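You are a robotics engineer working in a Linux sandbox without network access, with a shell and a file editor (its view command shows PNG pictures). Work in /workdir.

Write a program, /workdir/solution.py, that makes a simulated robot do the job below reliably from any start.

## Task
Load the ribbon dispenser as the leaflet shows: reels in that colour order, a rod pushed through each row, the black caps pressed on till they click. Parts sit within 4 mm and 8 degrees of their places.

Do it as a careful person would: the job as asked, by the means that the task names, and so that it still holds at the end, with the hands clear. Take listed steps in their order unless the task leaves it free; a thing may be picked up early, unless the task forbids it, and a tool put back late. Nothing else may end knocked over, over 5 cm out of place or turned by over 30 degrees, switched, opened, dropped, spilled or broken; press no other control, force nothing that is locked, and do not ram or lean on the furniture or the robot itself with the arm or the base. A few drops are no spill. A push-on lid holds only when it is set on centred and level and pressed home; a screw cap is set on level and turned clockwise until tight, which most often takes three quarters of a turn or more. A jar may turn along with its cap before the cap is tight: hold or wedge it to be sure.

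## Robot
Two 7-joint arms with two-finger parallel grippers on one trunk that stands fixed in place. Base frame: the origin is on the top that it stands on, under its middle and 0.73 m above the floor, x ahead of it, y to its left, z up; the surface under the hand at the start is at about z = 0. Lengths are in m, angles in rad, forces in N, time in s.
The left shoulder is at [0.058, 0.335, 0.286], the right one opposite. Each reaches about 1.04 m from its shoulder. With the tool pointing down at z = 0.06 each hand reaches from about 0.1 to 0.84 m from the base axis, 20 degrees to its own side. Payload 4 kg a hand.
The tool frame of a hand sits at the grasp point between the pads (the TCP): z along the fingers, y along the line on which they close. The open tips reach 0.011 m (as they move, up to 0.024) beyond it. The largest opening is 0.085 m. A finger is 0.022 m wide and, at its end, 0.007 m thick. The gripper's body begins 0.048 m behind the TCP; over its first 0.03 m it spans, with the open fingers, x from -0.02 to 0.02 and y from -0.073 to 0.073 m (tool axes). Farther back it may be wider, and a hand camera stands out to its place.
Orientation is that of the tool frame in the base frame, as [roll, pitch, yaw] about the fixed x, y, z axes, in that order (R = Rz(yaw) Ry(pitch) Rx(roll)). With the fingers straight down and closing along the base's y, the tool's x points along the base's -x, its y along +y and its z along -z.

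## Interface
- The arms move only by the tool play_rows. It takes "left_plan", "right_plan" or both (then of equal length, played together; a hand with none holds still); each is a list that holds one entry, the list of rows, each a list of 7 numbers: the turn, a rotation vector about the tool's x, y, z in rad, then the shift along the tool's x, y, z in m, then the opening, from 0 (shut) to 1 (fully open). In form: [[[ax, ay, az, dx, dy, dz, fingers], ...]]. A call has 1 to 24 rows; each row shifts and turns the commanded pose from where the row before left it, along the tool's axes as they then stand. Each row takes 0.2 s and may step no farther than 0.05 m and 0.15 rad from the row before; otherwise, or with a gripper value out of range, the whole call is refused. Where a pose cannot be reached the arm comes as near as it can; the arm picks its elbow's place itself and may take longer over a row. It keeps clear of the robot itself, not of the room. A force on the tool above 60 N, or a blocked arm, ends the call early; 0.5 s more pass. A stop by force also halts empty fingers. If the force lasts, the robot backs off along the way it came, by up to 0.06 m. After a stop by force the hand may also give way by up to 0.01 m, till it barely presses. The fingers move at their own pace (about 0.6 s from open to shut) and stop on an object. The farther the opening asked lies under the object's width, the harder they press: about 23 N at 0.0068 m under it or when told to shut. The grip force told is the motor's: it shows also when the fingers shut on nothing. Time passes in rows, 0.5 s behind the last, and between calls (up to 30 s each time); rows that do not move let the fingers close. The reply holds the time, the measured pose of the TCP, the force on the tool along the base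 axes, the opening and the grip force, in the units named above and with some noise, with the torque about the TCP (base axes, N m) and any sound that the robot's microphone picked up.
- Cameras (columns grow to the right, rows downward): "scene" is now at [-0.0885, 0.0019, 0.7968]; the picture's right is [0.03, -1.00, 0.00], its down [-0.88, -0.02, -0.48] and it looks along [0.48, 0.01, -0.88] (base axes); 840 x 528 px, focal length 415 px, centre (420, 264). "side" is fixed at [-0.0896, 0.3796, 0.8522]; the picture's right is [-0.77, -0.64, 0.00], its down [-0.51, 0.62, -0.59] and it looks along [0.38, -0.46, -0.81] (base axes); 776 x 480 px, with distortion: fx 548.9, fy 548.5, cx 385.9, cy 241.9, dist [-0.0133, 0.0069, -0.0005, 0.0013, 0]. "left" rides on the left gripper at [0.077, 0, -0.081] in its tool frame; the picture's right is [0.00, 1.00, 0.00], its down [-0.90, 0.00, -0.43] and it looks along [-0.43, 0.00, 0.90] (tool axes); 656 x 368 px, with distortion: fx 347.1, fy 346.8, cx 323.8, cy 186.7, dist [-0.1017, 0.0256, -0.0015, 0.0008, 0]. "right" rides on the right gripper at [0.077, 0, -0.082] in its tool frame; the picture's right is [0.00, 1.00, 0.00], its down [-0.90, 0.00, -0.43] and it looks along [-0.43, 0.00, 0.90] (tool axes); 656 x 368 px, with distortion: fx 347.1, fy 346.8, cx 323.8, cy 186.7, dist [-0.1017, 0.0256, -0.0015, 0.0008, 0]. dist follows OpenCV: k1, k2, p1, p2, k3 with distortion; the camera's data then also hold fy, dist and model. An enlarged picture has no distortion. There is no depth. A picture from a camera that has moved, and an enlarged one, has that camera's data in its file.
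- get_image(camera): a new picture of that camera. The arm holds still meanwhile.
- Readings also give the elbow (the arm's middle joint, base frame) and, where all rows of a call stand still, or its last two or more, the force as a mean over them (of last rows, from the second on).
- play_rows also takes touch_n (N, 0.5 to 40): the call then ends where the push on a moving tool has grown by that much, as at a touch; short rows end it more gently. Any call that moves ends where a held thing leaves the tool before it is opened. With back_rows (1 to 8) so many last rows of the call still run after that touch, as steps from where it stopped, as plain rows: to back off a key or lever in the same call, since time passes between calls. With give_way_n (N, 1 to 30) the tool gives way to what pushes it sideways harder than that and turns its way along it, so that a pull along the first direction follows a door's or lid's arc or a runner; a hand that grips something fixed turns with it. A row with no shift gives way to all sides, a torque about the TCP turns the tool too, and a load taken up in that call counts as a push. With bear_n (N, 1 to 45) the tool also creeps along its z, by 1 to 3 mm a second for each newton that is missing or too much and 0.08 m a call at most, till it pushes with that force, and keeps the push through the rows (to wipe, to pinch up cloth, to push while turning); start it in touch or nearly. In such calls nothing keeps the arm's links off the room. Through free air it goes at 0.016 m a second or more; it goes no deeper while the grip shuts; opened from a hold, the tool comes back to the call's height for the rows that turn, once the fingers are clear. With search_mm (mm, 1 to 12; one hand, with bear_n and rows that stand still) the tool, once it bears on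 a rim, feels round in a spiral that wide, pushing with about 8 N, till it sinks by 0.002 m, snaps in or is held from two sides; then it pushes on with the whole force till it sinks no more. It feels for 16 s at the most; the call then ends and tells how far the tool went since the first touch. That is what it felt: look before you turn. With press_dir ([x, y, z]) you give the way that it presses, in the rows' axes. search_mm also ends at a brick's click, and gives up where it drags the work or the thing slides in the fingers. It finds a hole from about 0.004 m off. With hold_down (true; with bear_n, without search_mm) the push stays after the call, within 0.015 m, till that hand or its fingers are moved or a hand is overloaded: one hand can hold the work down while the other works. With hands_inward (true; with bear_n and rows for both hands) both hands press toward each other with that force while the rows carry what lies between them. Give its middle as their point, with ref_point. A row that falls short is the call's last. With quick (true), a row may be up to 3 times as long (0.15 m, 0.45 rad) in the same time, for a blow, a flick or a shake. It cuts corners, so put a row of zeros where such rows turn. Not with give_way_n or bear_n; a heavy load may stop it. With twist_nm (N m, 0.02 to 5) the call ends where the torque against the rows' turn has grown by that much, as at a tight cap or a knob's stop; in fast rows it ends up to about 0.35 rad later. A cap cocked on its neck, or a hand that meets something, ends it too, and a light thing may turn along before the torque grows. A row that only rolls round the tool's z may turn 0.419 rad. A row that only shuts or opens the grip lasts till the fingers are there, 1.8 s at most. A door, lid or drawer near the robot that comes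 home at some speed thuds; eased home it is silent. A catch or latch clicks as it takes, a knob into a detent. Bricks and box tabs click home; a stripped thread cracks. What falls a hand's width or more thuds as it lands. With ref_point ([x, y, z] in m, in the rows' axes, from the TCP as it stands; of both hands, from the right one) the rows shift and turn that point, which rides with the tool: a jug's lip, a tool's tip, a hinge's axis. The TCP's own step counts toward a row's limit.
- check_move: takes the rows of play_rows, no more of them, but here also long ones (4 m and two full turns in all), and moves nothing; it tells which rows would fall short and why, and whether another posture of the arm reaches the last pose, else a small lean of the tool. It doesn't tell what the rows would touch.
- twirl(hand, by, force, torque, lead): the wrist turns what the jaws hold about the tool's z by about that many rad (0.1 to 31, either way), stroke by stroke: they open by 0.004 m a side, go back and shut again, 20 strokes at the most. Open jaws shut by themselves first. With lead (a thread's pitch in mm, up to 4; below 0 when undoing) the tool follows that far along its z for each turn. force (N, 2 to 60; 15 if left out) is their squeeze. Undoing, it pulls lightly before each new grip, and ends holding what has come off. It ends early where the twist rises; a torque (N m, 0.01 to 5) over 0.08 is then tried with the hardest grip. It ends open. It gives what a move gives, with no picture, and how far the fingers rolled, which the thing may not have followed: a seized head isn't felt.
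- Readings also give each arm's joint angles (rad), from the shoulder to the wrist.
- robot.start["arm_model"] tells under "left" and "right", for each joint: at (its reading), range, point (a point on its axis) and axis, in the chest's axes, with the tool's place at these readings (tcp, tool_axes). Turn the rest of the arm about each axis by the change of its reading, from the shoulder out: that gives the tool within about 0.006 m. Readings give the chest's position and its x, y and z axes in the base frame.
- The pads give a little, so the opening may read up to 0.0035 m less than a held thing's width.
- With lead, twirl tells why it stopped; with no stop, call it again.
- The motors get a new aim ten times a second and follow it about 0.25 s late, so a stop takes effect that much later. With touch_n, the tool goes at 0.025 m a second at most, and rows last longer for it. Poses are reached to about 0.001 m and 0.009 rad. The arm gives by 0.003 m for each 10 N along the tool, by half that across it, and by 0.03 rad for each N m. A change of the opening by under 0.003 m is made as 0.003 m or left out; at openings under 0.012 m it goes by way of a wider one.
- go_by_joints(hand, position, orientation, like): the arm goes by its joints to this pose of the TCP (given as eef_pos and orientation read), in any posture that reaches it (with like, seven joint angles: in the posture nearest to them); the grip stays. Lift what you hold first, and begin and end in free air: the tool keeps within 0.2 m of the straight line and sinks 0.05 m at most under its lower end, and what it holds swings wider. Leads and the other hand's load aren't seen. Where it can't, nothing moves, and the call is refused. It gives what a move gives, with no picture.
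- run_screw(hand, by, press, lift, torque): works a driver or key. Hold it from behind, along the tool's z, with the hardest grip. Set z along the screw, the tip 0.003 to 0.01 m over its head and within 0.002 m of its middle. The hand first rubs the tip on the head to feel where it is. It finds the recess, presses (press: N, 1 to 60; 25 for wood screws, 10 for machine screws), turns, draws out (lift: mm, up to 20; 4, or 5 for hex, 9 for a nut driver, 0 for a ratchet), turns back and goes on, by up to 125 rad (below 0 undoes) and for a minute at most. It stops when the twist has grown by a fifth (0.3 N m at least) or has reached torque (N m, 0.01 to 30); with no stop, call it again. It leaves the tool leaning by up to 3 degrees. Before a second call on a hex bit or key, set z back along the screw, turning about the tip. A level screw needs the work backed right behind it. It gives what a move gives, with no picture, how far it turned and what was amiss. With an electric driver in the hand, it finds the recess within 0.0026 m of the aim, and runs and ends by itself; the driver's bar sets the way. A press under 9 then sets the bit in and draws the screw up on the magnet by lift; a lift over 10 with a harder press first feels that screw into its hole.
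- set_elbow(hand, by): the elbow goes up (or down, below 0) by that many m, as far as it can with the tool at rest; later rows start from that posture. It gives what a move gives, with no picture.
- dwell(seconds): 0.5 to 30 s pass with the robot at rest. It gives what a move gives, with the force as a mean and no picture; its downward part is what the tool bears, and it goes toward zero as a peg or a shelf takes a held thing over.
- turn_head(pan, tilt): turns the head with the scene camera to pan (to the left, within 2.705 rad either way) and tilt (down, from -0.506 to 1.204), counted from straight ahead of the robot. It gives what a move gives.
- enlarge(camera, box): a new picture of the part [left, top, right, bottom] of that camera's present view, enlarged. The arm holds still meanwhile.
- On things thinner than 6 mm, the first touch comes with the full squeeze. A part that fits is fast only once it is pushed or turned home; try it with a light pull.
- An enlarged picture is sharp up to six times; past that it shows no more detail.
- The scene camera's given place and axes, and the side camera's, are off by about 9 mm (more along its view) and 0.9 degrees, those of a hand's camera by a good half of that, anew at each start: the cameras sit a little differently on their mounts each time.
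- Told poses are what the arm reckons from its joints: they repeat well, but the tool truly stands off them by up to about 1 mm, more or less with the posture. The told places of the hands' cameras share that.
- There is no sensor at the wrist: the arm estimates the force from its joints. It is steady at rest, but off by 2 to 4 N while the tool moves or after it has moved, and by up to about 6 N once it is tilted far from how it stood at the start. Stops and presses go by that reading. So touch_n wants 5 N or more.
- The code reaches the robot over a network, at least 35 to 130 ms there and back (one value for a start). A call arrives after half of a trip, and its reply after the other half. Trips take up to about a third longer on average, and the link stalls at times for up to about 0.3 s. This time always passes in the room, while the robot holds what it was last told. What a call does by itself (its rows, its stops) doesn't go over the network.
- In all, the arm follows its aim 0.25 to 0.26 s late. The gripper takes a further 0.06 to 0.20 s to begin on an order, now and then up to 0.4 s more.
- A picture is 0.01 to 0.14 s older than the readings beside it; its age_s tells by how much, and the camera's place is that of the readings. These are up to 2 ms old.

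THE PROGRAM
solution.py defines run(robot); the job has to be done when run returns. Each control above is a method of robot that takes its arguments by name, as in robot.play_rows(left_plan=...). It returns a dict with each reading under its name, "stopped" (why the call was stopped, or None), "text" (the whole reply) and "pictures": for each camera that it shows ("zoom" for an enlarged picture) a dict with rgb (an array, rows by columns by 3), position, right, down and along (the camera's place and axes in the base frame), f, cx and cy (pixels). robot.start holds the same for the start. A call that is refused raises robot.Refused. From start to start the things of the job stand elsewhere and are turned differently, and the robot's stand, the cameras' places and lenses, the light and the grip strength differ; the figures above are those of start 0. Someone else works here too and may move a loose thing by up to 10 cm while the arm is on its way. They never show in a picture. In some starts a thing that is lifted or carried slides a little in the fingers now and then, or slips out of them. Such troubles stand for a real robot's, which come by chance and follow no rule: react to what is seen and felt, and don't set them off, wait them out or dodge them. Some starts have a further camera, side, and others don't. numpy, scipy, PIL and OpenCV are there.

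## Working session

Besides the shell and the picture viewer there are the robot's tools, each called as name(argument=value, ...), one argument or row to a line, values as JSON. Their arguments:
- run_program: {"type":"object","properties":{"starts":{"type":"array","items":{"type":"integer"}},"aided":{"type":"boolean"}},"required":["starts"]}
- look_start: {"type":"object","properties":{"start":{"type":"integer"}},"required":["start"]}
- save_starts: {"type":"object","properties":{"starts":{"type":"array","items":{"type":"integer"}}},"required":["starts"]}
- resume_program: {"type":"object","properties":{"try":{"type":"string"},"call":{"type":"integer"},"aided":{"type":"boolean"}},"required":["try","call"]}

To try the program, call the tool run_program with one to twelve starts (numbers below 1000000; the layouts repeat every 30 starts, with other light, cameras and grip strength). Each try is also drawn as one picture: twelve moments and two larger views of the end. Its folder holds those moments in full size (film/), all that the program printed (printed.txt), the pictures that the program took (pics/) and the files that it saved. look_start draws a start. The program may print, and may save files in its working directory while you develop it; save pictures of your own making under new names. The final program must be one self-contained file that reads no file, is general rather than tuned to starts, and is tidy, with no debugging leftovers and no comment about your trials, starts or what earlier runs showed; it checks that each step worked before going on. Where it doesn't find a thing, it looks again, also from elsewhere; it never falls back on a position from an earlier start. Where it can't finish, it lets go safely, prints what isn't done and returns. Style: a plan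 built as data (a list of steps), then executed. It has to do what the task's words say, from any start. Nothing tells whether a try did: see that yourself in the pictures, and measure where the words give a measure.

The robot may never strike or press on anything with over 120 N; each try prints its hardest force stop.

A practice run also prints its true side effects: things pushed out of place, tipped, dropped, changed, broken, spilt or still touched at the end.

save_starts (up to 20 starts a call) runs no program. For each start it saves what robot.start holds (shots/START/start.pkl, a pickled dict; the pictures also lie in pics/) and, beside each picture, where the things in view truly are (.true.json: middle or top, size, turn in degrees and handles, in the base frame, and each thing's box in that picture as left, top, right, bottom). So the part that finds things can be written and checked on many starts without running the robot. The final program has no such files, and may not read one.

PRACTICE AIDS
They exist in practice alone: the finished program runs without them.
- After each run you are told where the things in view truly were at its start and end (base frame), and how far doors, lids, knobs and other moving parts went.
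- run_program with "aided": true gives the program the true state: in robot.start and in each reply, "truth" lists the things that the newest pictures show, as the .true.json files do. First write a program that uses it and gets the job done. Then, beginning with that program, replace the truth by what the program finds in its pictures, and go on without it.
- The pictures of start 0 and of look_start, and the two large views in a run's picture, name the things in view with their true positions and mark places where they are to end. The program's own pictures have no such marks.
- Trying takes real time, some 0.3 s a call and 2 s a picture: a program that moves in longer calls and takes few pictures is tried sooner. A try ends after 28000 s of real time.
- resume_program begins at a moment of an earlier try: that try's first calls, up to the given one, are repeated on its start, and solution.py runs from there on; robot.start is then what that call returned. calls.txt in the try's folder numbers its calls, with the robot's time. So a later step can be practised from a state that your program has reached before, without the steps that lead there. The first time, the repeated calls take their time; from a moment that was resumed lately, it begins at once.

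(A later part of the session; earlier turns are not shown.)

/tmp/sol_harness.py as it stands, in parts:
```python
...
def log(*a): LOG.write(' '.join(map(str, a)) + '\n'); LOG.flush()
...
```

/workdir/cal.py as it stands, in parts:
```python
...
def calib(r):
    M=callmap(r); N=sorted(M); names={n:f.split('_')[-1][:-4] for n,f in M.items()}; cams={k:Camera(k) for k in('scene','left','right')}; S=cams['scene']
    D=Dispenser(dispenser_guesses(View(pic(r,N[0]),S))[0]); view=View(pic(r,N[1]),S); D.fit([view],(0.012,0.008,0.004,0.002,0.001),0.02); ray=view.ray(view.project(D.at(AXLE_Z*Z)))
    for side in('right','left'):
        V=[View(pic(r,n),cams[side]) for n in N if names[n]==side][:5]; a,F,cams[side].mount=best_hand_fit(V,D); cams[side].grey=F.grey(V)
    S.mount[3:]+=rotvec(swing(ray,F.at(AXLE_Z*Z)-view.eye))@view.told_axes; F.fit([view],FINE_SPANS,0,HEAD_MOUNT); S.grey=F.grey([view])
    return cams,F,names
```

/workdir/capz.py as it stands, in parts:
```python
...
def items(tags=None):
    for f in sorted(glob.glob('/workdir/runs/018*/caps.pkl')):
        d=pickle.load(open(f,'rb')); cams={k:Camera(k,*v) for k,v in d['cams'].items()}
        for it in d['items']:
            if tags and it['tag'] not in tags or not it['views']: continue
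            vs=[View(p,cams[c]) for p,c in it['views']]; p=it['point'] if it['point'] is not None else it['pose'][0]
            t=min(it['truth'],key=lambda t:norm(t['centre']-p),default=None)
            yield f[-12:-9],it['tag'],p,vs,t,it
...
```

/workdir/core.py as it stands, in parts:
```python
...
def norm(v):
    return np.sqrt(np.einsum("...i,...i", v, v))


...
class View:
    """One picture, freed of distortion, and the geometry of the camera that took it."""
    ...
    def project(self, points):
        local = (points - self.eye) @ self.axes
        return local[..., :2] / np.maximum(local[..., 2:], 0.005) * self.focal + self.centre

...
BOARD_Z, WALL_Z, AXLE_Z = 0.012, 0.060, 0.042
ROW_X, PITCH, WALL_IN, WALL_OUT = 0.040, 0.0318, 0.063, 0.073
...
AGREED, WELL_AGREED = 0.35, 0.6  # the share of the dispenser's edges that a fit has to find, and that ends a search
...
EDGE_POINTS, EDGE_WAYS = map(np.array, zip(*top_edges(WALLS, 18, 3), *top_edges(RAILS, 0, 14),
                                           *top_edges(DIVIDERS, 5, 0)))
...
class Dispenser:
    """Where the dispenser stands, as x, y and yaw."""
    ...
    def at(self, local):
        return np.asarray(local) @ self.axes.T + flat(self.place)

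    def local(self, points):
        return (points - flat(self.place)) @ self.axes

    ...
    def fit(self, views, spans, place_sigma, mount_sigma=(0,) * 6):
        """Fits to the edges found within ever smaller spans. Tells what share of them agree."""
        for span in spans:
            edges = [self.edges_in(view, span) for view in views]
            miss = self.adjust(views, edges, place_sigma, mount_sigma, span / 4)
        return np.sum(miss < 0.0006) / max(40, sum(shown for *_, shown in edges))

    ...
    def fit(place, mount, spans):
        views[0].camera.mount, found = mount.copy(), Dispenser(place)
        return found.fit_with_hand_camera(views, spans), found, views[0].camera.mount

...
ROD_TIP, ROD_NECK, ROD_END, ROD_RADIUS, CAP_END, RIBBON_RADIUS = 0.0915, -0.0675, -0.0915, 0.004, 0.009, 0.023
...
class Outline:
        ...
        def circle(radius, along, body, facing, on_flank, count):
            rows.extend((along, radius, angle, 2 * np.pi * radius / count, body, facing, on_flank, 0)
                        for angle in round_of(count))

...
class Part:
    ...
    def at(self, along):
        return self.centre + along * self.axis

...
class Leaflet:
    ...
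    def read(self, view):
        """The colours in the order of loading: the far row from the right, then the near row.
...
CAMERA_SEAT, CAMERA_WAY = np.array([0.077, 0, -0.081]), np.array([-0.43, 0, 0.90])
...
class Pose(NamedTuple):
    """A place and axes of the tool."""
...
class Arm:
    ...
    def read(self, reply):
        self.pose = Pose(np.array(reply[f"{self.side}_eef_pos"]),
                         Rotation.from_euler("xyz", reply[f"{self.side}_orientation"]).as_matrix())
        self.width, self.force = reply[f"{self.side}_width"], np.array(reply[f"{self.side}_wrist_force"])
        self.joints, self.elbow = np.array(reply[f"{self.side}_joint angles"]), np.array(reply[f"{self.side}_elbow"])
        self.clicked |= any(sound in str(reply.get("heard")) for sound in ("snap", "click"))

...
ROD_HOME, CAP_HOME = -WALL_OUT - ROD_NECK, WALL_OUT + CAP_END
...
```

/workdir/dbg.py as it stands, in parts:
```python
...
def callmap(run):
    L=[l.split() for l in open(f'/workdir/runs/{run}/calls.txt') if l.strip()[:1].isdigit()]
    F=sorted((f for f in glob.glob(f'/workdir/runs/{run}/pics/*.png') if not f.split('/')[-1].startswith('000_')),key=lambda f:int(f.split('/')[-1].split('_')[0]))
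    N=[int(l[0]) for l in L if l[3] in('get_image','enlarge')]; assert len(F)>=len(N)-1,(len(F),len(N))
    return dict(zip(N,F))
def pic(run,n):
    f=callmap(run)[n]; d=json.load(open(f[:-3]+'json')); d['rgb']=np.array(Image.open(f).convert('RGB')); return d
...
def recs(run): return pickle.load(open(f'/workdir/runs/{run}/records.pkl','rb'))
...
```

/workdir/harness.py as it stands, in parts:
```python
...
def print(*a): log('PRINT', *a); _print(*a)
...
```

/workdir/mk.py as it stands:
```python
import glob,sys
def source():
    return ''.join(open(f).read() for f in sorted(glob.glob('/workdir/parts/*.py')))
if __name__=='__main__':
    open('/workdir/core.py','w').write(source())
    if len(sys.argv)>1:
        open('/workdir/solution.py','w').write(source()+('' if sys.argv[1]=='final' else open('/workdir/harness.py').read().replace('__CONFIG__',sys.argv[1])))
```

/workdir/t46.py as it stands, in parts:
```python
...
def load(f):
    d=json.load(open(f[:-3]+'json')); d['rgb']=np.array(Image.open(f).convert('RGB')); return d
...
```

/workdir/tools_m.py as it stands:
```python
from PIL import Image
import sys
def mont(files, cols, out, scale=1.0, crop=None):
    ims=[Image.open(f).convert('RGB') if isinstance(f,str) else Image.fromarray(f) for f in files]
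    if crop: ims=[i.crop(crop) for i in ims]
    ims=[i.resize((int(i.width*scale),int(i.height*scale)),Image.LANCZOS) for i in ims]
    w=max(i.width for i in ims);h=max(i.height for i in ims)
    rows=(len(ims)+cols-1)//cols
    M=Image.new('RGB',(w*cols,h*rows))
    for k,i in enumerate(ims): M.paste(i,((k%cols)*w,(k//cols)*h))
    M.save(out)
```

```bash
cd /workdir && cat > show.py <<'EOF'
from dbg import *
import sys
r=sys.argv[1]; ims=[]; m=callmap(r)
for n in map(int,sys.argv[2:]):
    im=cv2.resize(np.uint8(255*(pic(r,n)['rgb']/255)**.7),(492,300)); cv2.putText(im,f'{n}',(5,22),0,.7,(255,255,0),2); ims.append(im)
mont(ims,3,'v.png',0.9)
EOF
python3 show.py 062_start91266 309 325 355 360 365 373 388 414 419 436 445 $(python3 -c "
from dbg import *
m=callmap('062_start91266'); print(*[n for n in m if n>470 and 'zoom' in m[n]][:4])"); cat harness.py
```

```text
# ======== development harness ========
import pickle, time as _time, traceback
np.set_printoptions(precision=1, suppress=True, linewidth=200)
LOG = open('log.txt', 'w'); RECORDS = []; _print = print
CONFIG = __CONFIG__
def log(*a): LOG.write(' '.join(map(str, a)) + '\n'); LOG.flush()
def print(*a): log('PRINT', *a); _print(*a)
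class Spy:
    def __init__(s, robot): s.r = robot; s.start = robot.start; s.Refused = robot.Refused; s.n = 0; s.t = 0; s.truth = []; s.drop = None
    def __getattr__(s, name):
        def call(**kw):
            s.n += 1
            r = getattr(s.r, name)(**kw); s.t = r.get('time', s.t)
            for k, p in (r.get('pictures') or {}).items(): p['n'] = (s.n, k); p['truth'] = r.get('truth', [])
            s.text = r.get('text')
            if r.get('heard') or (r.get('stopped') and 'touch_n' not in kw): log('   call', s.n, 'heard', r.get('heard'), 'stopped', r.get('stopped'))
            return r
        return call
_vinit = View.__init__
def _init(s, picture, camera): _vinit(s, picture, camera); s.n = picture.get('n'); s.truth = picture.get('truth', []); globals()['LASTVIEW'] = s
View.__init__ = _init
def true_error(seen, views):
    key = {'rod': 'rod', 'cap': 'cap', 'reel': seen.colour + ' ribbon'}[seen.kind.name]
    T = [t for v in views for t in v.truth if key in t['name']]
    if not T: return None, ''
    t = min(T, key=lambda t: norm(seen.centre - t['centre']))
    return t, 'err %s true yaw %s tilt %s' % ((seen.centre - t['centre']) * 1000, t.get('yaw'), t.get('tilt'))
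_match = Part.match
def match(s, views, states, *a, **kw):
    import sys
    seen = _match(s, views, states, *a, **kw); t, e = true_error(seen, views); who = sys._getframe(1).f_code.co_name
    if who == 'match' and sys._getframe(2).f_code.co_name == 'closest_match': who = 'inspect'
    if who == 'match': SCORES.append(round(float(seen.score), 2))
    else: log('   %s %s %s score %.2f at %s axis %s %s' % (who, [v.n[0] for v in views], seen, seen.score, seen.centre * 1000, np.round(seen.axis, 2).tolist(), e))
    RECORDS.append(dict(who=who, kind=s.kind.name, colour=s.colour, views=[(v.n, v.camera.mount.copy(), v.camera.grey.copy()) for v in views], seen=(seen.centre, seen.axis, seen.score), truth=t, guess=states.mean(0), poses={k: tuple(a.pose) for k, a in JOB.arms.items()}, place=JOB.dispenser.place.copy()))
    return seen
Part.match = match
_gauge = Job.gauge_rod
def gauge_rod(s, arm):
    before = arm.hold
    try: _gauge(s, arm)
    except Trouble as t: log('   GAUGE failed', SPY.n, t); raise
    seen = arm.held(arm.pose); log('   gauge', SPY.n, 'hold', before.centre * 1000, '%.3f ->' % before.axis[2], arm.hold.centre * 1000, '%.3f' % arm.hold.axis[2], true_error(seen, [LASTVIEW])[1], 'tilt %.1f' % np.degrees(np.arccos(seen.axis[2])))
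Job.gauge_rod = gauge_rod
SCORES = []; _done = Job.shows_done
def shows_done(s, view, step, *a):
    SCORES.clear(); r = _done(s, view, step, *a); log('   shows_done', view.n[0], view.camera.name, step.part, r, *SCORES)
    import sys
    return r and not (CONFIG.get('blind') and step.part.kind is ROD and sys._getframe(1).f_code.co_name == 'review')
Job.shows_done = shows_done
_fit = Dispenser.fit
def fit(s, views, *a):
    r = _fit(s, views, *a)
    if a[1] == 0.003: return r
    pass; T = [t for v in views for t in v.truth if 'dispenser' in t['name']]
    log('   fit', [v.n[0] for v in views], views[0].camera.name, '%.2f' % r, s.place * 1000, T and (T[0]['centre'], T[0]['yaw']) or ''); return r
Dispenser.fit = fit
_arrived = Arm.arrived
def arrived(s, reply, goal, free):
    try: return _arrived(s, reply, goal, free)
    except Trouble as t:
        log('   TROUBLE call', SPY.n, t, 'goal', goal.p * 1000, 'off', (s.pose.p - goal.p) * 1000, 'joints', np.round(reply[s.side + '_joint angles'], 2).tolist(), [v for k, v in reply.items() if 'out of reach' in k], 'F', s.force); raise
Arm.arrived = arrived
_str = Arm.straighten
def straighten(s):
    if STEP: log('   STRAIGHTEN call', SPY.n + 1, s.side, np.round(s.joints, 2).tolist())
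    _str(s)
Arm.straighten = straighten
_mind = Arm.mind_elbow
def mind(s):
    n, e = SPY.n, s.elbow; _mind(s)
    if SPY.n > n or abs(e[1]) > 0.5: log('   ELBOW call', SPY.n, s.side, e * 1000, s.elbow * 1000)
Arm.mind_elbow = mind
_feel = Arm.feel
def feel(s, goal, *a):
    import sys
    if sys._getframe(1).f_code.co_name == 'start_rod' and FAULTS.get(STEP.row):
        kind, v = FAULTS[STEP.row].pop(0); way = JOB.dispenser.way; log('   FAULT', kind, v)
        if kind == 'shallow': goal = goal.moved(-(JOB.depth(s.held(goal)) - v) * way)
        else: s.go(s.aim.moved(np.array(v))); goal = goal.moved(np.array(v))
    n = SPY.n; r = _feel(s, goal, *a); log('   feel', s.side, n + 1, 'calls', SPY.n - n, r, (s.pose.p - goal.p) * 1000, 'F', s.force, 'w %.1f' % (s.width * 1000)); return r
Arm.feel = feel
_sight = Bench.sightings
def sightings(s, part, views):
    r = _sight(s, part, views); log('   sightings', [v.n[0] for v in views], part, *['%.2f%s' % (x.score, np.round(x.centre * 1000).astype(int)) for x in r[:4]]); return r
Bench.sightings = sightings
_perform = Job.perform
def perform(s, step):
    global STEP
    STEP = step; log('STEP', step, 'try', step.tries + 1, 'call', SPY.n, 't', SPY.t, 'real %.0f cpu %.0f' % (_time.time() - T0, _time.process_time())); _perform(s, step)
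Job.perform = perform
_best = Job.best_grasp
def best(s, arm, step):
    p, o = _best(s, arm, step); log('   GRASP', step.part, 'axis', np.round(step.part.axis @ p.R, 1).tolist(), 'tilt %.2f room %.1f' % (p.tilt, 1000 * s.room(arm, p, o, step.part))); return p, o
Job.best_grasp = best
_both = Job.move_both
def both(s, goals, step):
    r = _both(s, goals, step); L, R = s.arms['left'], s.arms['right']; log('   squeeze', r, L.clicked, L.force[1], R.force[1], 'y %.1f %.1f' % (L.pose.p[1] * 1000, R.pose.p[1] * 1000)); return r
Job.move_both = both
_travel = Bench.travel
def travel(s, arm, goal, opening=None):
    key = '%s %s' % (STEP.part.colour, STEP.row) if STEP else None
    if arm.part and key in DROPS:
        share, spin = DROPS.pop(key); mid = arm.aim.raised(0.11).toward(goal.raised(0.11), share); mid = mid.turned(np.array(spin, float), mid.p)
        arm.go(arm.aim.raised(0.11), mid); log('   DROP', key)
        SPY.play_rows(**{arm.side + '_plan': [[[0] * 6 + [(arm.hold.width + 0.012) / 0.085]]]}); arm.grip(0)
    _travel(s, arm, goal, opening)
Bench.travel = travel
_locate = Bench.locate
def locate(s, part):
    _locate(s, part); key = '%s %s' % (part.colour, STEP.row)
    if STEP.tries == 1 and key in CONFIG.get('shifts', {}): part.centre = part.centre + CONFIG['shifts'][key] * part.axis; log('   SHIFT', key)
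Bench.locate = locate
_jinit = Job.__init__
def jinit(s, robot):
    global JOB
    JOB = s; _jinit(s, robot)
Job.__init__ = jinit
_give = Job.give_up
def give_up(s):
    log(traceback.format_exc()[-700:]); _give(s)
Job.give_up = give_up
_run = run
def run(robot):
    global SPY, T0, STEP, DROPS, FAULTS
    SPY = Spy(robot); T0 = _time.time(); STEP = None
    DROPS = dict(CONFIG.get('drops', {})); FAULTS = {k: list(v) for k, v in CONFIG.get('faults', {}).items()}
    if CONFIG.get('random'):
        g = np.random.default_rng(int(abs(robot.start['left_eef_pos'][0] * 1e4 + robot.start['pictures']['scene']['rgb'].sum() % 1000)))
        keys = [c + ' far' for c in ('yellow', 'orange', 'red', 'pink')] + [c + ' near' for c in ('purple', 'blue', 'teal', 'green')]
        n = CONFIG['random']
        for k in [*g.choice(keys, n[0], False), *g.choice(['wood far', 'wood near'], n[1], False), *g.choice(['black far', 'black near'], n[2], False)]:
            DROPS[str(k)] = (g.uniform(0.1, 1), g.normal(size=3) * CONFIG.get('spin', 0.15))
        log('DROPS', DROPS)
    try: _run(SPY)
    except Exception: print(traceback.format_exc()[-900:])
    log('END calls', SPY.n, 't', SPY.t, 'real %.0f' % (_time.time() - T0))
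    pickle.dump(RECORDS, open('records.pkl', 'wb'))
```

View /workdir/v.png

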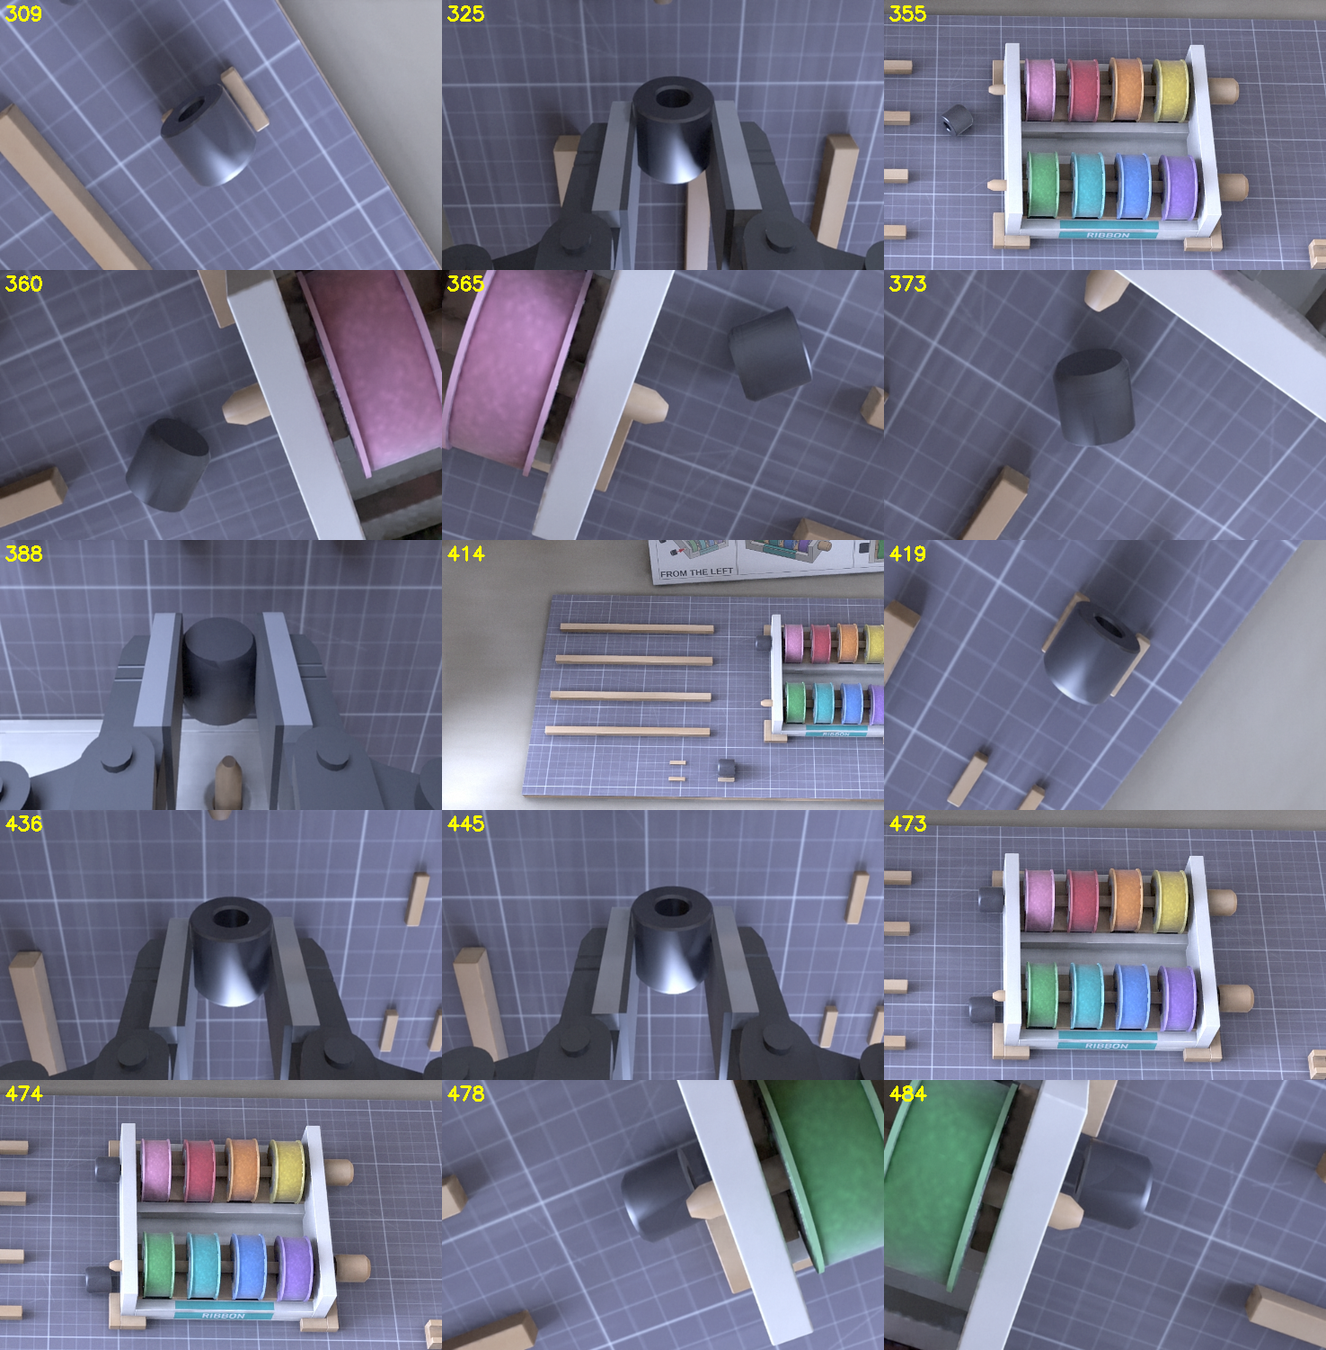

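```bash
cd /workdir && cat cal.py && python3 mk.py && cat > t63.py <<'EOF'
from cal import *
r='062_start91266'
res=calib(r); print(res)
m=callmap(r)
for n in (324,387,435,444):
    p=pic(r,n); print(n,np.array(p['position'])*1000,np.round(p['right'],3).tolist(),np.round(p['along'],3).tolist(), {k:v for k,v in p.items() if k not in('rgb','position','right','down','along','dist')})
r2='061_start81166'
for n in (280,323):
    p=pic(r2,n); print(n,np.array(p['position'])*1000,np.round(p['right'],3).tolist(),np.round(p['along'],3).tolist())
EOF
python3 t63.py
```

```text
from dbg import *
def calib(r):
    M=callmap(r); N=sorted(M); names={n:f.split('_')[-1][:-4] for n,f in M.items()}; cams={k:Camera(k) for k in('scene','left','right')}; S=cams['scene']
    D=Dispenser(dispenser_guesses(View(pic(r,N[0]),S))[0]); view=View(pic(r,N[1]),S); D.fit([view],(0.012,0.008,0.004,0.002,0.001),0.02); ray=view.ray(view.project(D.at(AXLE_Z*Z)))
    for side in('right','left'):
        V=[View(pic(r,n),cams[side]) for n in N if names[n]==side][:5]; a,F,cams[side].mount=best_hand_fit(V,D); cams[side].grey=F.grey(V)
    S.mount[3:]+=rotvec(swing(ray,F.at(AXLE_Z*Z)-view.eye))@view.told_axes; F.fit([view],FINE_SPANS,0,HEAD_MOUNT); S.grey=F.grey([view])
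    return cams,F,names
({'scene': Camera(name='scene', mount=array([ 0.,  0., -0.,  0.,  0., -0.]), grey=array([218.5, 227.9, 254.8], dtype=float32)), 'left': Camera(name='left', mount=array([-0.,  0.,  0., -0.,  0.,  0.]), grey=array([184.5, 194.4, 229.3], dtype=float32)), 'right': Camera(name='right', mount=array([ 0.,  0., -0., -0., -0.,  0.]), grey=array([171. , 170.9, 198.3], dtype=float32))}, <core.Dispenser object at 0x7fafb8f7e800>, {7: 'scene', 8: 'zoom', 9: 'zoom', 11: 'right', 13: 'right', 17: 'right', 19: 'right', 21: 'right', 27: 'left', 29: 'left', 33: 'left', 35: 'left', 37: 'left', 41: 'zoom', 42: 'zoom', 43: 'zoom', 46: 'left', 49: 'left', 55: 'zoom', 58: 'left', 63: 'left', 65: 'left', 68: 'left', 74: 'zoom', 76: 'left', 81: 'left', 84: 'left', 87: 'left', 93: 'zoom', 96: 'left', 101: 'left', 103: 'left', 106: 'left', 112: 'zoom', 115: 'left', 120: 'left', 122: 'left', 125: 'left', 131: 'zoom', 134: 'left', 139: 'left', 141: 'left', 144: 'left', 150: 'zoom', 153: 'left', 158: 'left', 160: 'left', 163: 'left', 169: 'zoom', 171: 'left', 176: 'left', 178: 'left', 181: 'left', 187: 'zoom', 190: 'left', 195: 'left', 200: 'zoom', 201: 'zoom', 203: 'right', 206: 'right', 213: 'zoom', 215: 'right', 216: 'zoom', 217: 'zoom', 218: 'zoom', 227: 'zoom', 230: 'zoom', 231: 'zoom', 234: 'right', 237: 'right', 239: 'right', 242: 'right', 244: 'right', 247: 'right', 248: 'zoom', 249: 'zoom', 250: 'zoom', 251: 'zoom', 252: 'zoom', 253: 'zoom', 255: 'right', 258: 'right', 260: 'right', 263: 'right', 265: 'right', 268: 'right', 271: 'right', 274: 'right', 277: 'right', 284: 'zoom', 286: 'right', 287: 'zoom', 288: 'zoom', 289: 'zoom', 298: 'zoom', 302: 'zoom', 303: 'zoom', 304: 'zoom', 305: 'zoom', 308: 'left', 309: 'zoom', 312: 'left', 313: 'zoom', 319: 'zoom', 324: 'left',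 325: 'zoom', 355: 'zoom', 356: 'zoom', 359: 'left', 360: 'zoom', 364: 'left', 365: 'zoom', 366: 'left', 368: 'left', 369: 'zoom', 372: 'left', 373: 'zoom', 379: 'zoom', 387: 'left', 388: 'zoom', 414: 'zoom', 415: 'zoom', 418: 'left', 419: 'zoom', 422: 'left', 423: 'zoom', 430: 'zoom', 435: 'left', 436: 'zoom', 444: 'left', 445: 'zoom', 473: 'zoom', 474: 'zoom', 477: 'left', 478: 'zoom', 483: 'left', 484: 'zoom', 485: 'left', 487: 'left', 488: 'zoom', 491: 'left', 492: 'zoom', 496: 'zoom', 497: 'zoom', 500: 'right', 501: 'zoom', 505: 'right', 506: 'zoom', 508: 'right', 509: 'zoom', 513: 'right', 514: 'zoom', 520: 'left', 521: 'zoom', 524: 'left', 525: 'zoom', 526: 'zoom', 527: 'zoom', 528: 'zoom', 529: 'zoom', 530: 'zoom', 531: 'zoom', 533: 'left', 534: 'zoom', 537: 'left', 538: 'zoom', 544: 'right', 545: 'zoom', 548: 'right', 549: 'zoom', 554: 'left', 555: 'zoom', 558: 'left', 559: 'zoom', 561: 'left', 563: 'left', 564: 'zoom', 567: 'left', 568: 'zoom', 570: 'left', 571: 'zoom', 575: 'left', 576: 'zoom', 580: 'left', 581: 'zoom', 583: 'left', 584: 'zoom', 587: 'left', 589: 'left', 590: 'zoom', 593: 'left', 594: 'zoom', 596: 'left', 597: 'zoom', 600: 'left', 601: 'zoom', 603: 'left', 604: 'zoom', 607: 'left', 608: 'zoom', 611: 'left', 617: 'right', 618: 'zoom', 622: 'right', 623: 'zoom', 629: 'left', 630: 'zoom', 633: 'left', 634: 'zoom', 636: 'left', 637: 'zoom', 640: 'left', 641: 'zoom', 644: 'left', 646: 'left', 647: 'zoom', 650: 'left', 651: 'zoom', 653: 'left', 654: 'zoom', 657: 'left', 658: 'zoom', 660: 'left', 661: 'zoom', 664: 'left', 665: 'zoom', 670: 'right', 672: 'right', 673: 'zoom', 676: 'right', 677: 'zoom', 683: 'left', 684: 'zoom', 687: 'left', 688: 'zoom', 690: 'left', 691: 'zoom', 695: 'left', 696: 'zoom', 701: 'right', 705: 'left', 707: 'left', 708: 'zoom',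 711: 'left', 712: 'zoom', 715: 'left', 720: 'right', 723: 'right', 724: 'zoom', 728: 'right', 729: 'zoom', 732: 'right', 733: 'zoom', 736: 'right', 737: 'zoom', 739: 'right', 740: 'zoom', 743: 'right', 744: 'zoom', 747: 'right', 750: 'right', 751: 'zoom', 755: 'right', 756: 'zoom', 762: 'left', 763: 'zoom', 766: 'left', 767: 'zoom', 771: 'left', 772: 'zoom', 776: 'left', 777: 'zoom', 782: 'zoom', 783: 'zoom', 784: 'zoom', 785: 'zoom', 787: 'right', 788: 'zoom', 791: 'right', 792: 'zoom', 798: 'left', 799: 'zoom', 804: 'left', 805: 'zoom', 812: 'right', 813: 'zoom', 817: 'right', 818: 'zoom', 819: 'zoom', 820: 'zoom', 821: 'zoom', 822: 'zoom', 823: 'zoom', 824: 'zoom', 826: 'right', 827: 'zoom', 830: 'right', 831: 'zoom', 833: 'right', 834: 'zoom', 837: 'right', 838: 'zoom', 843: 'left', 844: 'zoom', 847: 'left', 848: 'zoom', 850: 'left', 852: 'left', 853: 'zoom', 856: 'left', 857: 'zoom', 859: 'left', 860: 'zoom', 863: 'left', 864: 'zoom', 868: 'left', 869: 'zoom', 872: 'left', 873: 'zoom', 875: 'left', 877: 'left', 878: 'zoom', 882: 'left', 883: 'zoom', 885: 'left', 886: 'zoom', 889: 'left', 890: 'zoom', 893: 'left', 895: 'left', 896: 'zoom', 899: 'left', 900: 'zoom', 902: 'left', 903: 'zoom', 906: 'left', 907: 'zoom', 909: 'left', 910: 'zoom', 913: 'left', 914: 'zoom', 917: 'left', 920: 'left', 921: 'zoom', 924: 'left', 925: 'zoom', 927: 'left', 928: 'zoom', 933: 'left', 934: 'zoom', 936: 'left', 937: 'zoom', 940: 'left', 941: 'zoom', 946: 'right', 953: 'right', 954: 'zoom', 957: 'right', 958: 'zoom', 964: 'left', 965: 'zoom', 968: 'left', 969: 'zoom', 971: 'left', 972: 'zoom', 975: 'left', 976: 'zoom', 981: 'right', 985: 'left', 990: 'left', 991: 'zoom', 993: 'left', 994: 'zoom', 996: 'left', 997: 'zoom', 1001: 'left', 1002: 'zoom', 1005: 'left', 1006: 'zoom', 1010: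 'left', 1011: 'zoom', 1013: 'left', 1017: 'right', 1019: 'right', 1020: 'zoom', 1023: 'right', 1024: 'zoom', 1026: 'right', 1027: 'zoom', 1030: 'right', 1031: 'zoom', 1033: 'right', 1034: 'zoom', 1038: 'right', 1039: 'zoom', 1042: 'right', 1045: 'right', 1046: 'zoom', 1050: 'right', 1051: 'zoom', 1059: 'left', 1060: 'zoom', 1063: 'left', 1064: 'zoom', 1067: 'left', 1068: 'zoom', 1072: 'left', 1073: 'zoom', 1079: 'zoom', 1080: 'zoom', 1081: 'zoom', 1082: 'zoom', 1084: 'right', 1085: 'zoom', 1087: 'right', 1088: 'zoom', 1090: 'right', 1091: 'zoom', 1095: 'right', 1096: 'zoom', 1102: 'left', 1103: 'zoom', 1106: 'left', 1107: 'zoom', 1108: 'zoom', 1109: 'zoom', 1110: 'zoom', 1111: 'zoom', 1112: 'zoom', 1113: 'zoom', 1115: 'left', 1116: 'zoom', 1119: 'left', 1120: 'zoom', 1126: 'right', 1127: 'zoom', 1130: 'right', 1131: 'zoom', 1136: 'left', 1137: 'zoom', 1140: 'left', 1141: 'zoom', 1143: 'left', 1145: 'left', 1146: 'zoom', 1149: 'left', 1150: 'zoom', 1152: 'left', 1153: 'zoom', 1156: 'left', 1157: 'zoom', 1159: 'left', 1160: 'zoom', 1163: 'left', 1164: 'zoom', 1166: 'left', 1168: 'left', 1169: 'zoom', 1172: 'left', 1173: 'zoom', 1175: 'left', 1176: 'zoom', 1179: 'left', 1180: 'zoom', 1182: 'left', 1183: 'zoom', 1186: 'left', 1187: 'zoom', 1190: 'left', 1192: 'left', 1193: 'zoom', 1196: 'left', 1197: 'zoom', 1203: 'right', 1204: 'zoom', 1208: 'right', 1209: 'zoom', 1215: 'left', 1216: 'zoom', 1219: 'left', 1220: 'zoom', 1223: 'left', 1226: 'left', 1227: 'zoom', 1230: 'left', 1231: 'zoom', 1233: 'left', 1234: 'zoom', 1238: 'left', 1239: 'zoom', 1241: 'left', 1242: 'zoom', 1245: 'left', 1246: 'zoom', 1251: 'right', 1253: 'right', 1254: 'zoom', 1258: 'right', 1259: 'zoom', 1265: 'left', 1266: 'zoom', 1269: 'left', 1270: 'zoom', 1273: 'left', 1274: 'zoom', 1276: 'left', 1277: 'zoom',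 1283: 'right', 1287: 'left', 1289: 'left', 1290: 'zoom', 1293: 'left', 1294: 'zoom', 1296: 'left', 1297: 'zoom', 1300: 'left', 1301: 'zoom', 1303: 'left', 1305: 'left', 1306: 'zoom', 1309: 'left', 1310: 'zoom', 1315: 'right', 1317: 'right', 1318: 'zoom', 1321: 'right', 1322: 'zoom', 1324: 'right', 1325: 'zoom', 1328: 'right', 1329: 'zoom', 1333: 'zoom', 1334: 'zoom', 1337: 'right', 1338: 'zoom', 1342: 'right', 1343: 'zoom', 1344: 'right', 1351: 'left', 1352: 'zoom', 1355: 'left', 1356: 'zoom'})
324 [320.5 -73.2 144.1] [-1.0, -0.001, 0.001] [-0.002, 0.43, -0.903] {'f': 347.1, 'cx': 323.8, 'cy': 186.7, 'fy': 346.8, 'model': 'radial', 'age_s': 0.037}
387 [319.6  80.9 143.7] [1.0, 0.008, -0.002] [0.002, -0.429, -0.903] {'f': 347.1, 'cx': 323.8, 'cy': 186.7, 'fy': 346.8, 'model': 'radial', 'age_s': 0.044}
435 [241.5 -72.7 144.3] [-1.0, -0.005, 0.004] [-0.006, 0.429, -0.903] {'f': 347.1, 'cx': 323.8, 'cy': 186.7, 'fy': 346.8, 'model': 'radial', 'age_s': 0.044}
444 [241.9 -73.5 142.8] [-1.0, -0.008, 0.002] [-0.005, 0.424, -0.906] {'f': 347.1, 'cx': 323.8, 'cy': 186.7, 'fy': 346.8, 'model': 'radial', 'age_s': 0.03}
280 [322.3  26.  144.8] [-1.0, -0.007, -0.004] [0.0, 0.429, -0.904]
323 [242.8  26.  144.6] [-1.0, -0.008, -0.003] [-0.001, 0.427, -0.904]
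```

```bash
cd /workdir && cat > t63.py <<'EOF'
from cal import *
import pickle
for r in ('062_start91266','061_start81166'):
    cams,F,names=calib(r); pickle.dump((cams,F),open(f'c{r[-5:]}.pkl','wb'))
    print(r,'place',F.place*1000); [print(' ',k,c.mount*1000) for k,c in cams.items()]
    ims=[]
    for n in ((324,387,435,444) if '9126' in r else (280,323)):
        v=View(pic(r,n),cams['left']); im=np.uint8(255*(v.rgb/255)**.7).copy(); k=3
        im=cv2.resize(im,None,fx=k,fy=k,interpolation=cv2.INTER_CUBIC)
        pts=[*F.at(EDGE_POINTS),*[F.at([s*ROW_X,y,AXLE_Z]) for s in(1,-1) for y in(WALL_OUT,ROD_HOME+ROD_TIP)]]
        for i,p in enumerate(pts): cv2.circle(im,tuple(int(x) for x in (v.project(p)+.5)*k),3 if i<len(EDGE_POINTS) else 5,(0,255,0) if i<len(EDGE_POINTS) else (255,0,0),-1)
        ims.append(im[0:1000,584:1384])
    if '9126' in r: A=ims
mont(A+ims,3,'v.png',0.6)
EOF
python3 t63.py
```

```text
062_start91266 place [ 282.8 -119.7    2.9]
  scene [ 11.7  15.7  -3.1   2.4   4.2 -17.3]
  left [-1.5  0.3 14.6 -3.9  4.4  2.4]
  right [  2.6   2.2  -3.3  -0.1 -16.7   1.2]
061_start81166 place [284.2 -20.5   3.4]
  scene [  1.1  18.1   1.   10.4 -11.1  12.2]
  left [-1.6  3.1 -2.3 -0.6  0.7 -6.8]
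  right [ 3.9 -3.8  3.4  7.1 20.8 -0.1]
```

View /workdir/v.png

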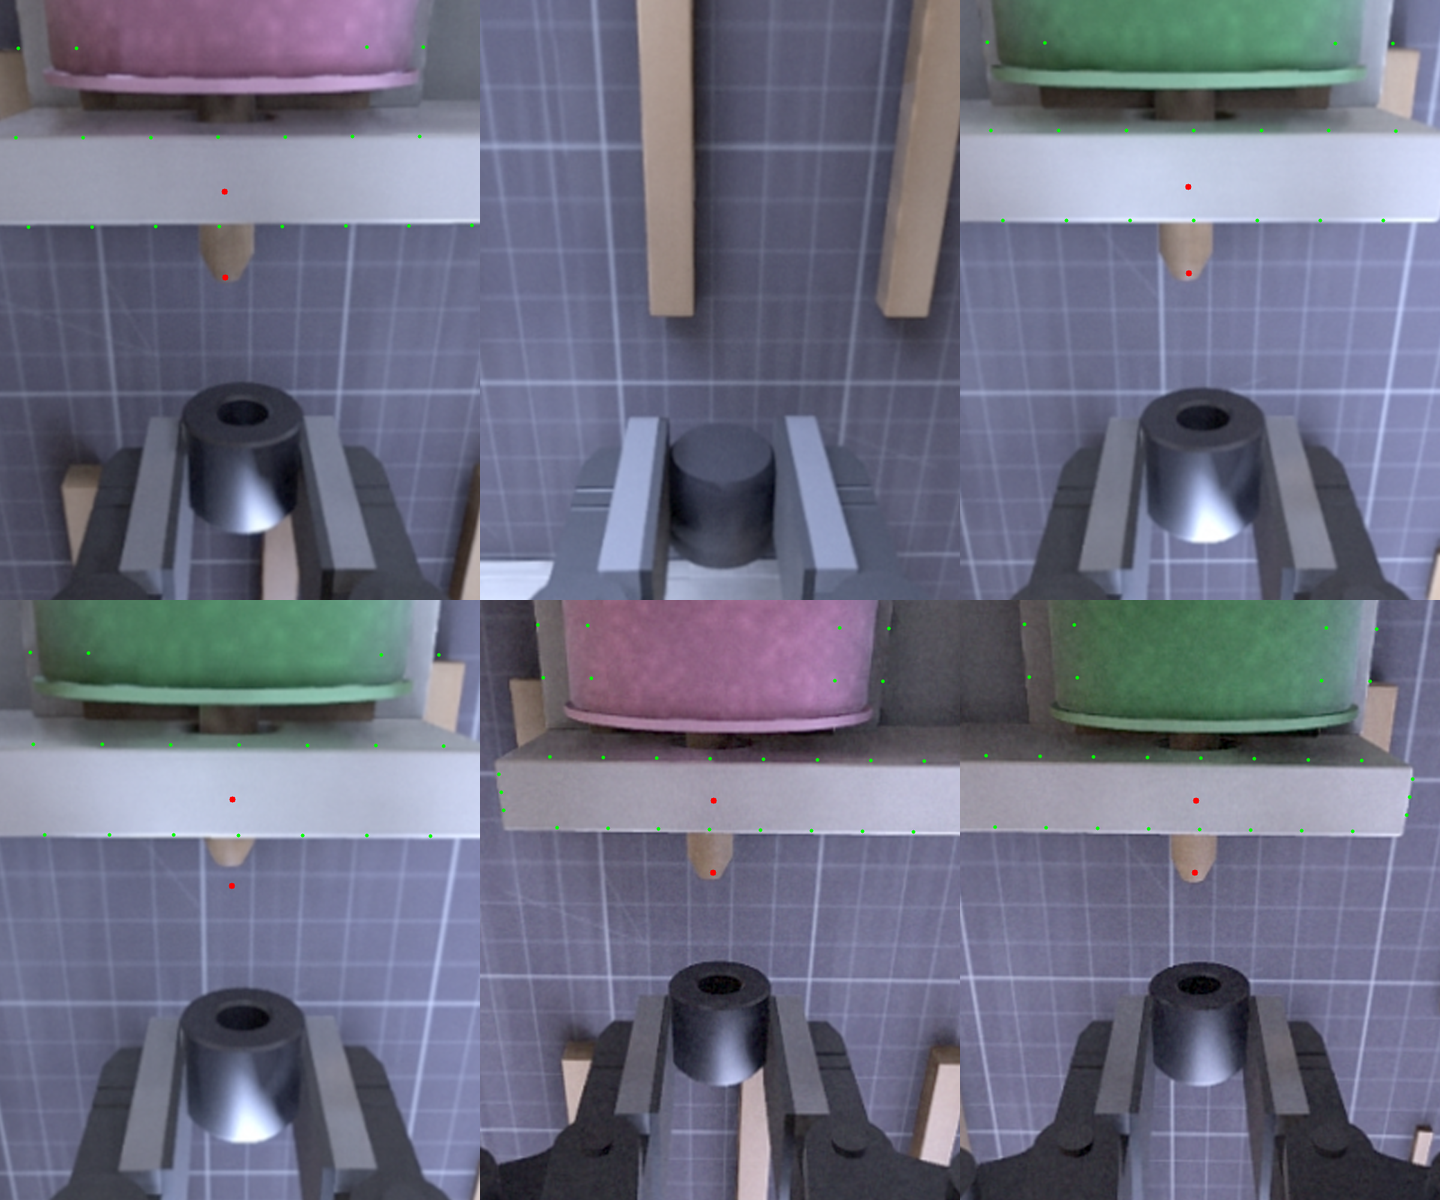

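```bash
cd /workdir && cat > t64.py <<'EOF'
from dbg import *
r='062_start91266'; cams,F=pickle.load(open('c91266.pkl','rb')); m=callmap(r)
D=Dispenser(F.place)
for n in (55,74,93,112,131,150,169,187,200,213,230,284,302,319,355,379,430):
    v=View(pic(r,n),cams['scene']); before=D.place; a=D.fit([v],(0.002,0.001,0.001),0.002); got=D.place
    if a<AGREED or norm((D.place-before)*[1,1,.05])<0.0005: D.place=before
    print(n,'%.2f'%a,got*1000,D.place*1000)
L=[l.split() for l in open(f'runs/{r}/calls.txt')]
for l in L[1333:]:
    n=int(l[0])
    if n in m and 'zoom' not in m[n]: p=pic(r,n); print(n,l[1],m[n].split('_')[-1],np.array(p['position'])*1000,np.round(p['along'],2).tolist())
    else: print(n,l[1],l[3],end='; ')
EOF
python3 t64.py; ls runs/062_start91266/film
```

```text
55 0.82 [ 282.8 -119.7    2.4] [ 282.8 -119.7    2.9]
74 0.80 [ 282.8 -119.8    2.4] [ 282.8 -119.7    2.9]
93 0.77 [ 282.8 -119.8    1.9] [ 282.8 -119.7    2.9]
112 0.78 [ 282.8 -120.     1.2] [ 282.8 -119.7    2.9]
131 0.70 [ 282.6 -119.9    2.2] [ 282.8 -119.7    2.9]
150 0.76 [ 282.6 -119.3    0.5] [ 282.8 -119.7    2.9]
169 0.69 [ 282.6 -119.3    0.5] [ 282.8 -119.7    2.9]
187 0.67 [ 282.6 -119.3    1. ] [ 282.8 -119.7    2.9]
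200 0.62 [ 282.5 -119.3    1. ] [ 282.8 -119.7    2.9]
213 0.57 [ 282.5 -119.4    1.1] [ 282.8 -119.7    2.9]
230 0.45 [ 282.4 -119.5    2.8] [ 282.8 -119.7    2.9]
284 0.59 [ 282.4 -119.2    2.3] [ 282.4 -119.2    2.3]
302 0.60 [ 282.4 -119.2    1.8] [ 282.4 -119.2    2.3]
319 0.59 [ 282.4 -119.2    2.7] [ 282.4 -119.2    2.3]
355 0.55 [ 282.9 -119.4    7.1] [ 282.9 -119.4    7.1]
379 0.53 [ 283.  -119.4    6.8] [ 282.9 -119.4    7.1]
430 0.48 [ 282.9 -119.5    6.9] [ 282.9 -119.4    7.1]
1334 2166.8 enlarge; 1335 2177.4 play_rows; 1336 2179.2 play_rows; 1337 2179.3 right.png [ 300.8 -179.9  192.2] [-0.45, -0.16, -0.88]
1338 2179.4 enlarge; 1339 2182.5 play_rows; 1340 2185.5 play_rows; 1341 2186.5 play_rows; 1342 2186.6 right.png [ 159.3 -180.5  199.2] [0.37, -0.15, -0.92]
1343 2186.7 enlarge; 1344 2187.7 right.png [ 159.3 -180.4  199.2] [0.37, -0.15, -0.92]
1345 2190.9 play_rows; 1346 2193.9 play_rows; 1347 2195.7 play_rows; 1348 2198.8 play_rows; 1349 2201.8 play_rows; 1350 2202.8 play_rows; 1351 2202.9 left.png [ 209.2 -249.7  187.1] [0.24, 0.36, -0.9]
1352 2203.1 enlarge; 1353 2206.1 play_rows; 1354 2207.9 play_rows; 1355 2208.0 left.png [ 292.8 -249.6  187.3] [-0.24, 0.36, -0.9]
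1356 2208.2 enlarge; 1357 2216.9 play_rows; 1358 2218.7 play_rows; 1359 2220.1 play_rows; 1360 2221.9 play_rows; 1361 2223.1 play_rows; 1362 2224.7 play_rows; 1363 2226.0 play_rows; 1364 2227.2 play_rows; 00_0s.png
01_48s.png
02_109s.png
03_212s.png
04_328s.png
05_524s.png
06_757s.png
07_937s.png
08_1158s.png
09_1503s.png
10_1849s.png
11_2227s.png
```

```bash
cd /workdir && python3 - <<'EOF'
import glob,re,numpy as np
np.set_printoptions(precision=1,suppress=True,linewidth=200)
rows=[]
for f in sorted(glob.glob('runs/0[3-5]*/log.txt')):
    L=open(f).read().split('\n'); cap=False
    for i,l in enumerate(L):
        if l.startswith('STEP'): cap='cap' in l
        if cap and 'check_hold' in l and i+1<len(L) and 'feel left' in L[i+1]:
            prev=[x for x in L[max(0,i-6):i] if 'feel right' in x]
            nums=lambda s:[float(x) for x in re.findall(r'-?\d+\.?\d*',s[s.index('['):])]
            if prev:
                nxt=' '.join(L[i+1:i+25]); rows.append((f[5:-8],'True' in L[i+1],nums(L[i+1])[:6],nums(prev[-1])[:6],"didn't click" in nxt.split('STEP')[0]))
A=np.array([r[2] for r in rows]);B=np.array([r[3] for r in rows]); print(len(rows))
for q in (0,5,25,50,75,95,100): print(q,np.percentile(A,q,axis=0),np.percentile(B,q,axis=0))
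for r in rows:
    if not r[1] or r[4]: print(r)
EOF
```

```text
90
0 [-1.1 -0.6 -1.  -2.5 -1.3 -3. ] [-0.9 -6.4 -0.8 -2.2 -7.2 -3.1]
5 [-0.7  0.4 -0.7 -1.8  0.8 -1.5] [-0.4 -6.  -0.3 -1.7 -4.4 -1.8]
25 [-0.4  1.  -0.4 -0.7  2.5 -0.3] [ 0.  -5.5  0.1 -0.4 -2.3 -0.2]
50 [-0.2  1.3 -0.1  0.2  3.4  0.5] [ 0.3 -4.7  0.3  0.3 -1.5  0.6]
75 [0.1 1.7 0.1 1.1 4.4 1.3] [ 0.6 -4.   0.5  1.2 -0.9  1.5]
95 [0.4 2.1 1.  1.9 5.6 2.7] [ 1.1 -3.   1.   2.2  0.5  2.2]
100 [ 0.9  3.5 13.3  3.1  6.9  3.1] [ 1.4 -2.4  1.1  3.1  2.2  3.1]
('035_start2', False, [-0.1, -0.6, 12.6, -0.8, 2.3, 2.4], [1.4, -4.9, 1.0, 0.1, -2.8, 2.0], False)
('038_start412', False, [0.4, -0.1, 11.3, 1.2, 1.3, 0.6], [-0.0, -4.3, 0.2, 1.6, -0.9, -0.6], False)
('045_start21034', False, [0.1, -0.2, 13.3, 1.7, -1.3, 0.2], [-0.1, -6.0, -0.1, -0.6, -0.9, 1.9], False)
('046_start31220', False, [-0.0, 0.2, 11.4, -1.6, 1.2, -1.3], [0.1, -5.5, 0.2, -0.6, -1.6, 1.7], False)
('053_start35310', True, [0.9, 3.5, 1.2, -0.2, 6.9, 2.9], [-0.2, -5.9, 0.1, 0.7, -1.1, 2.2], True)
```

```bash
cd /workdir && cat > t65.py <<'EOF'
from dbg import *
out={'cap':[], 'reel':[]}
for f in sorted(glob.glob('runs/0[45]*/records.pkl')):
    r=f.split('/')[1]
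    try: R_=recs(r); m=callmap(r)
    except Exception as e: continue
    for x in R_:
        if x['who']=='check_hold' and x['views'][0][0][0] in m:
            d=json.load(open(m[x['views'][0][0][0]][:-3]+'json')); P=Pose(*x['poses']['left'])
            if P.tilt<0.5 and P.R[1,0]<-0.9:
                D=Dispenser(x['place']); c=D.local(x['seen'][0]); h=D.local(P.at(np.array([0,0,.02])))
                out[x['kind']].append(np.r_[(np.array(d['position'])-P.at(CAMERA_SEAT))*1000,(abs(h[0])-ROW_X)*np.sign(h[0])*1000,(abs(c[0])-ROW_X)*np.sign(c[0])*1000])
for k,v in out.items():
    v=np.array(v); print(k,len(v))
    for q in (5,25,50,75,95): print(' ',q,np.percentile(v,q,axis=0))
EOF
python3 t65.py; python3 - <<'EOF'
import json
print(open('/workdir/start0/pics/000_left.json').read()[:600])
EOF
```

```text
{"position": [0.4003, 0.2618, 0.3589], "right": [0.0009, 1.0, -0.002], "down": [0.9035, 0.0, 0.4286], "along": [0.4286, -0.0022, -0.9035], "f": 347.1, "cx": 323.8, "cy": 186.7, "fy": 346.8, "dist": [-0.1017, 0.0256, -0.0015, 0.0008, 0], "model": "radial", "age_s": 0.121}Traceback (most recent call last):
  File "/workdir/t65.py", line 12, in <module>
    out[x['kind']].append(np.r_[(np.array(d['position'])-P.at(CAMERA_SEAT))*1000,(abs(h[0])-ROW_X)*np.sign(h[0])*1000,(abs(c[0])-ROW_X)*np.sign(c[0])*1000])
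    ~~~^^^^^^^^^^^
KeyError: 'rod'
```

```bash
cd /workdir && sed -i "s/out={'cap':\[\], 'reel':\[\]}/out={'cap':[], 'reel':[], 'rod':[]}/; s/    v=np.array(v); print(k,len(v))/    v=np.array(v); print(k,len(v))\n    if not len(v): continue/" t65.py && python3 t65.py
```

```text
cap 45
  5 [-1.1 -1.   0.7 -1.  -1.6]
  25 [-0.7 -0.4  0.9 -0.4 -0.8]
  50 [-0.1  0.2  1.2 -0.1 -0. ]
  75 [0.8 0.9 1.5 0.3 0.6]
  95 [1.2 1.2 1.7 0.6 0.9]
reel 500
  5 [-1.1 -0.9  0.5 -0.8 -1.2]
  25 [-0.8 -0.3  0.7 -0.4 -0.6]
  50 [-0.7 -0.1  0.9 -0.  -0.1]
  75 [0.6 0.2 1.1 0.3 0.4]
  95 [1.1 1.1 1.3 0.9 1.1]
rod 6
  5 [-106.8 -552.3 -309.4   32.9   -0.8]
  25 [ -99.3 -538.6 -300.6   33.4   -0.5]
  50 [ -66.2 -501.3 -300.    33.9   -0.3]
  75 [ -36.  -500.6 -299.4   35.    -0.2]
  95 [ -33.9 -489.2 -298.5   36.5    0.3]
```

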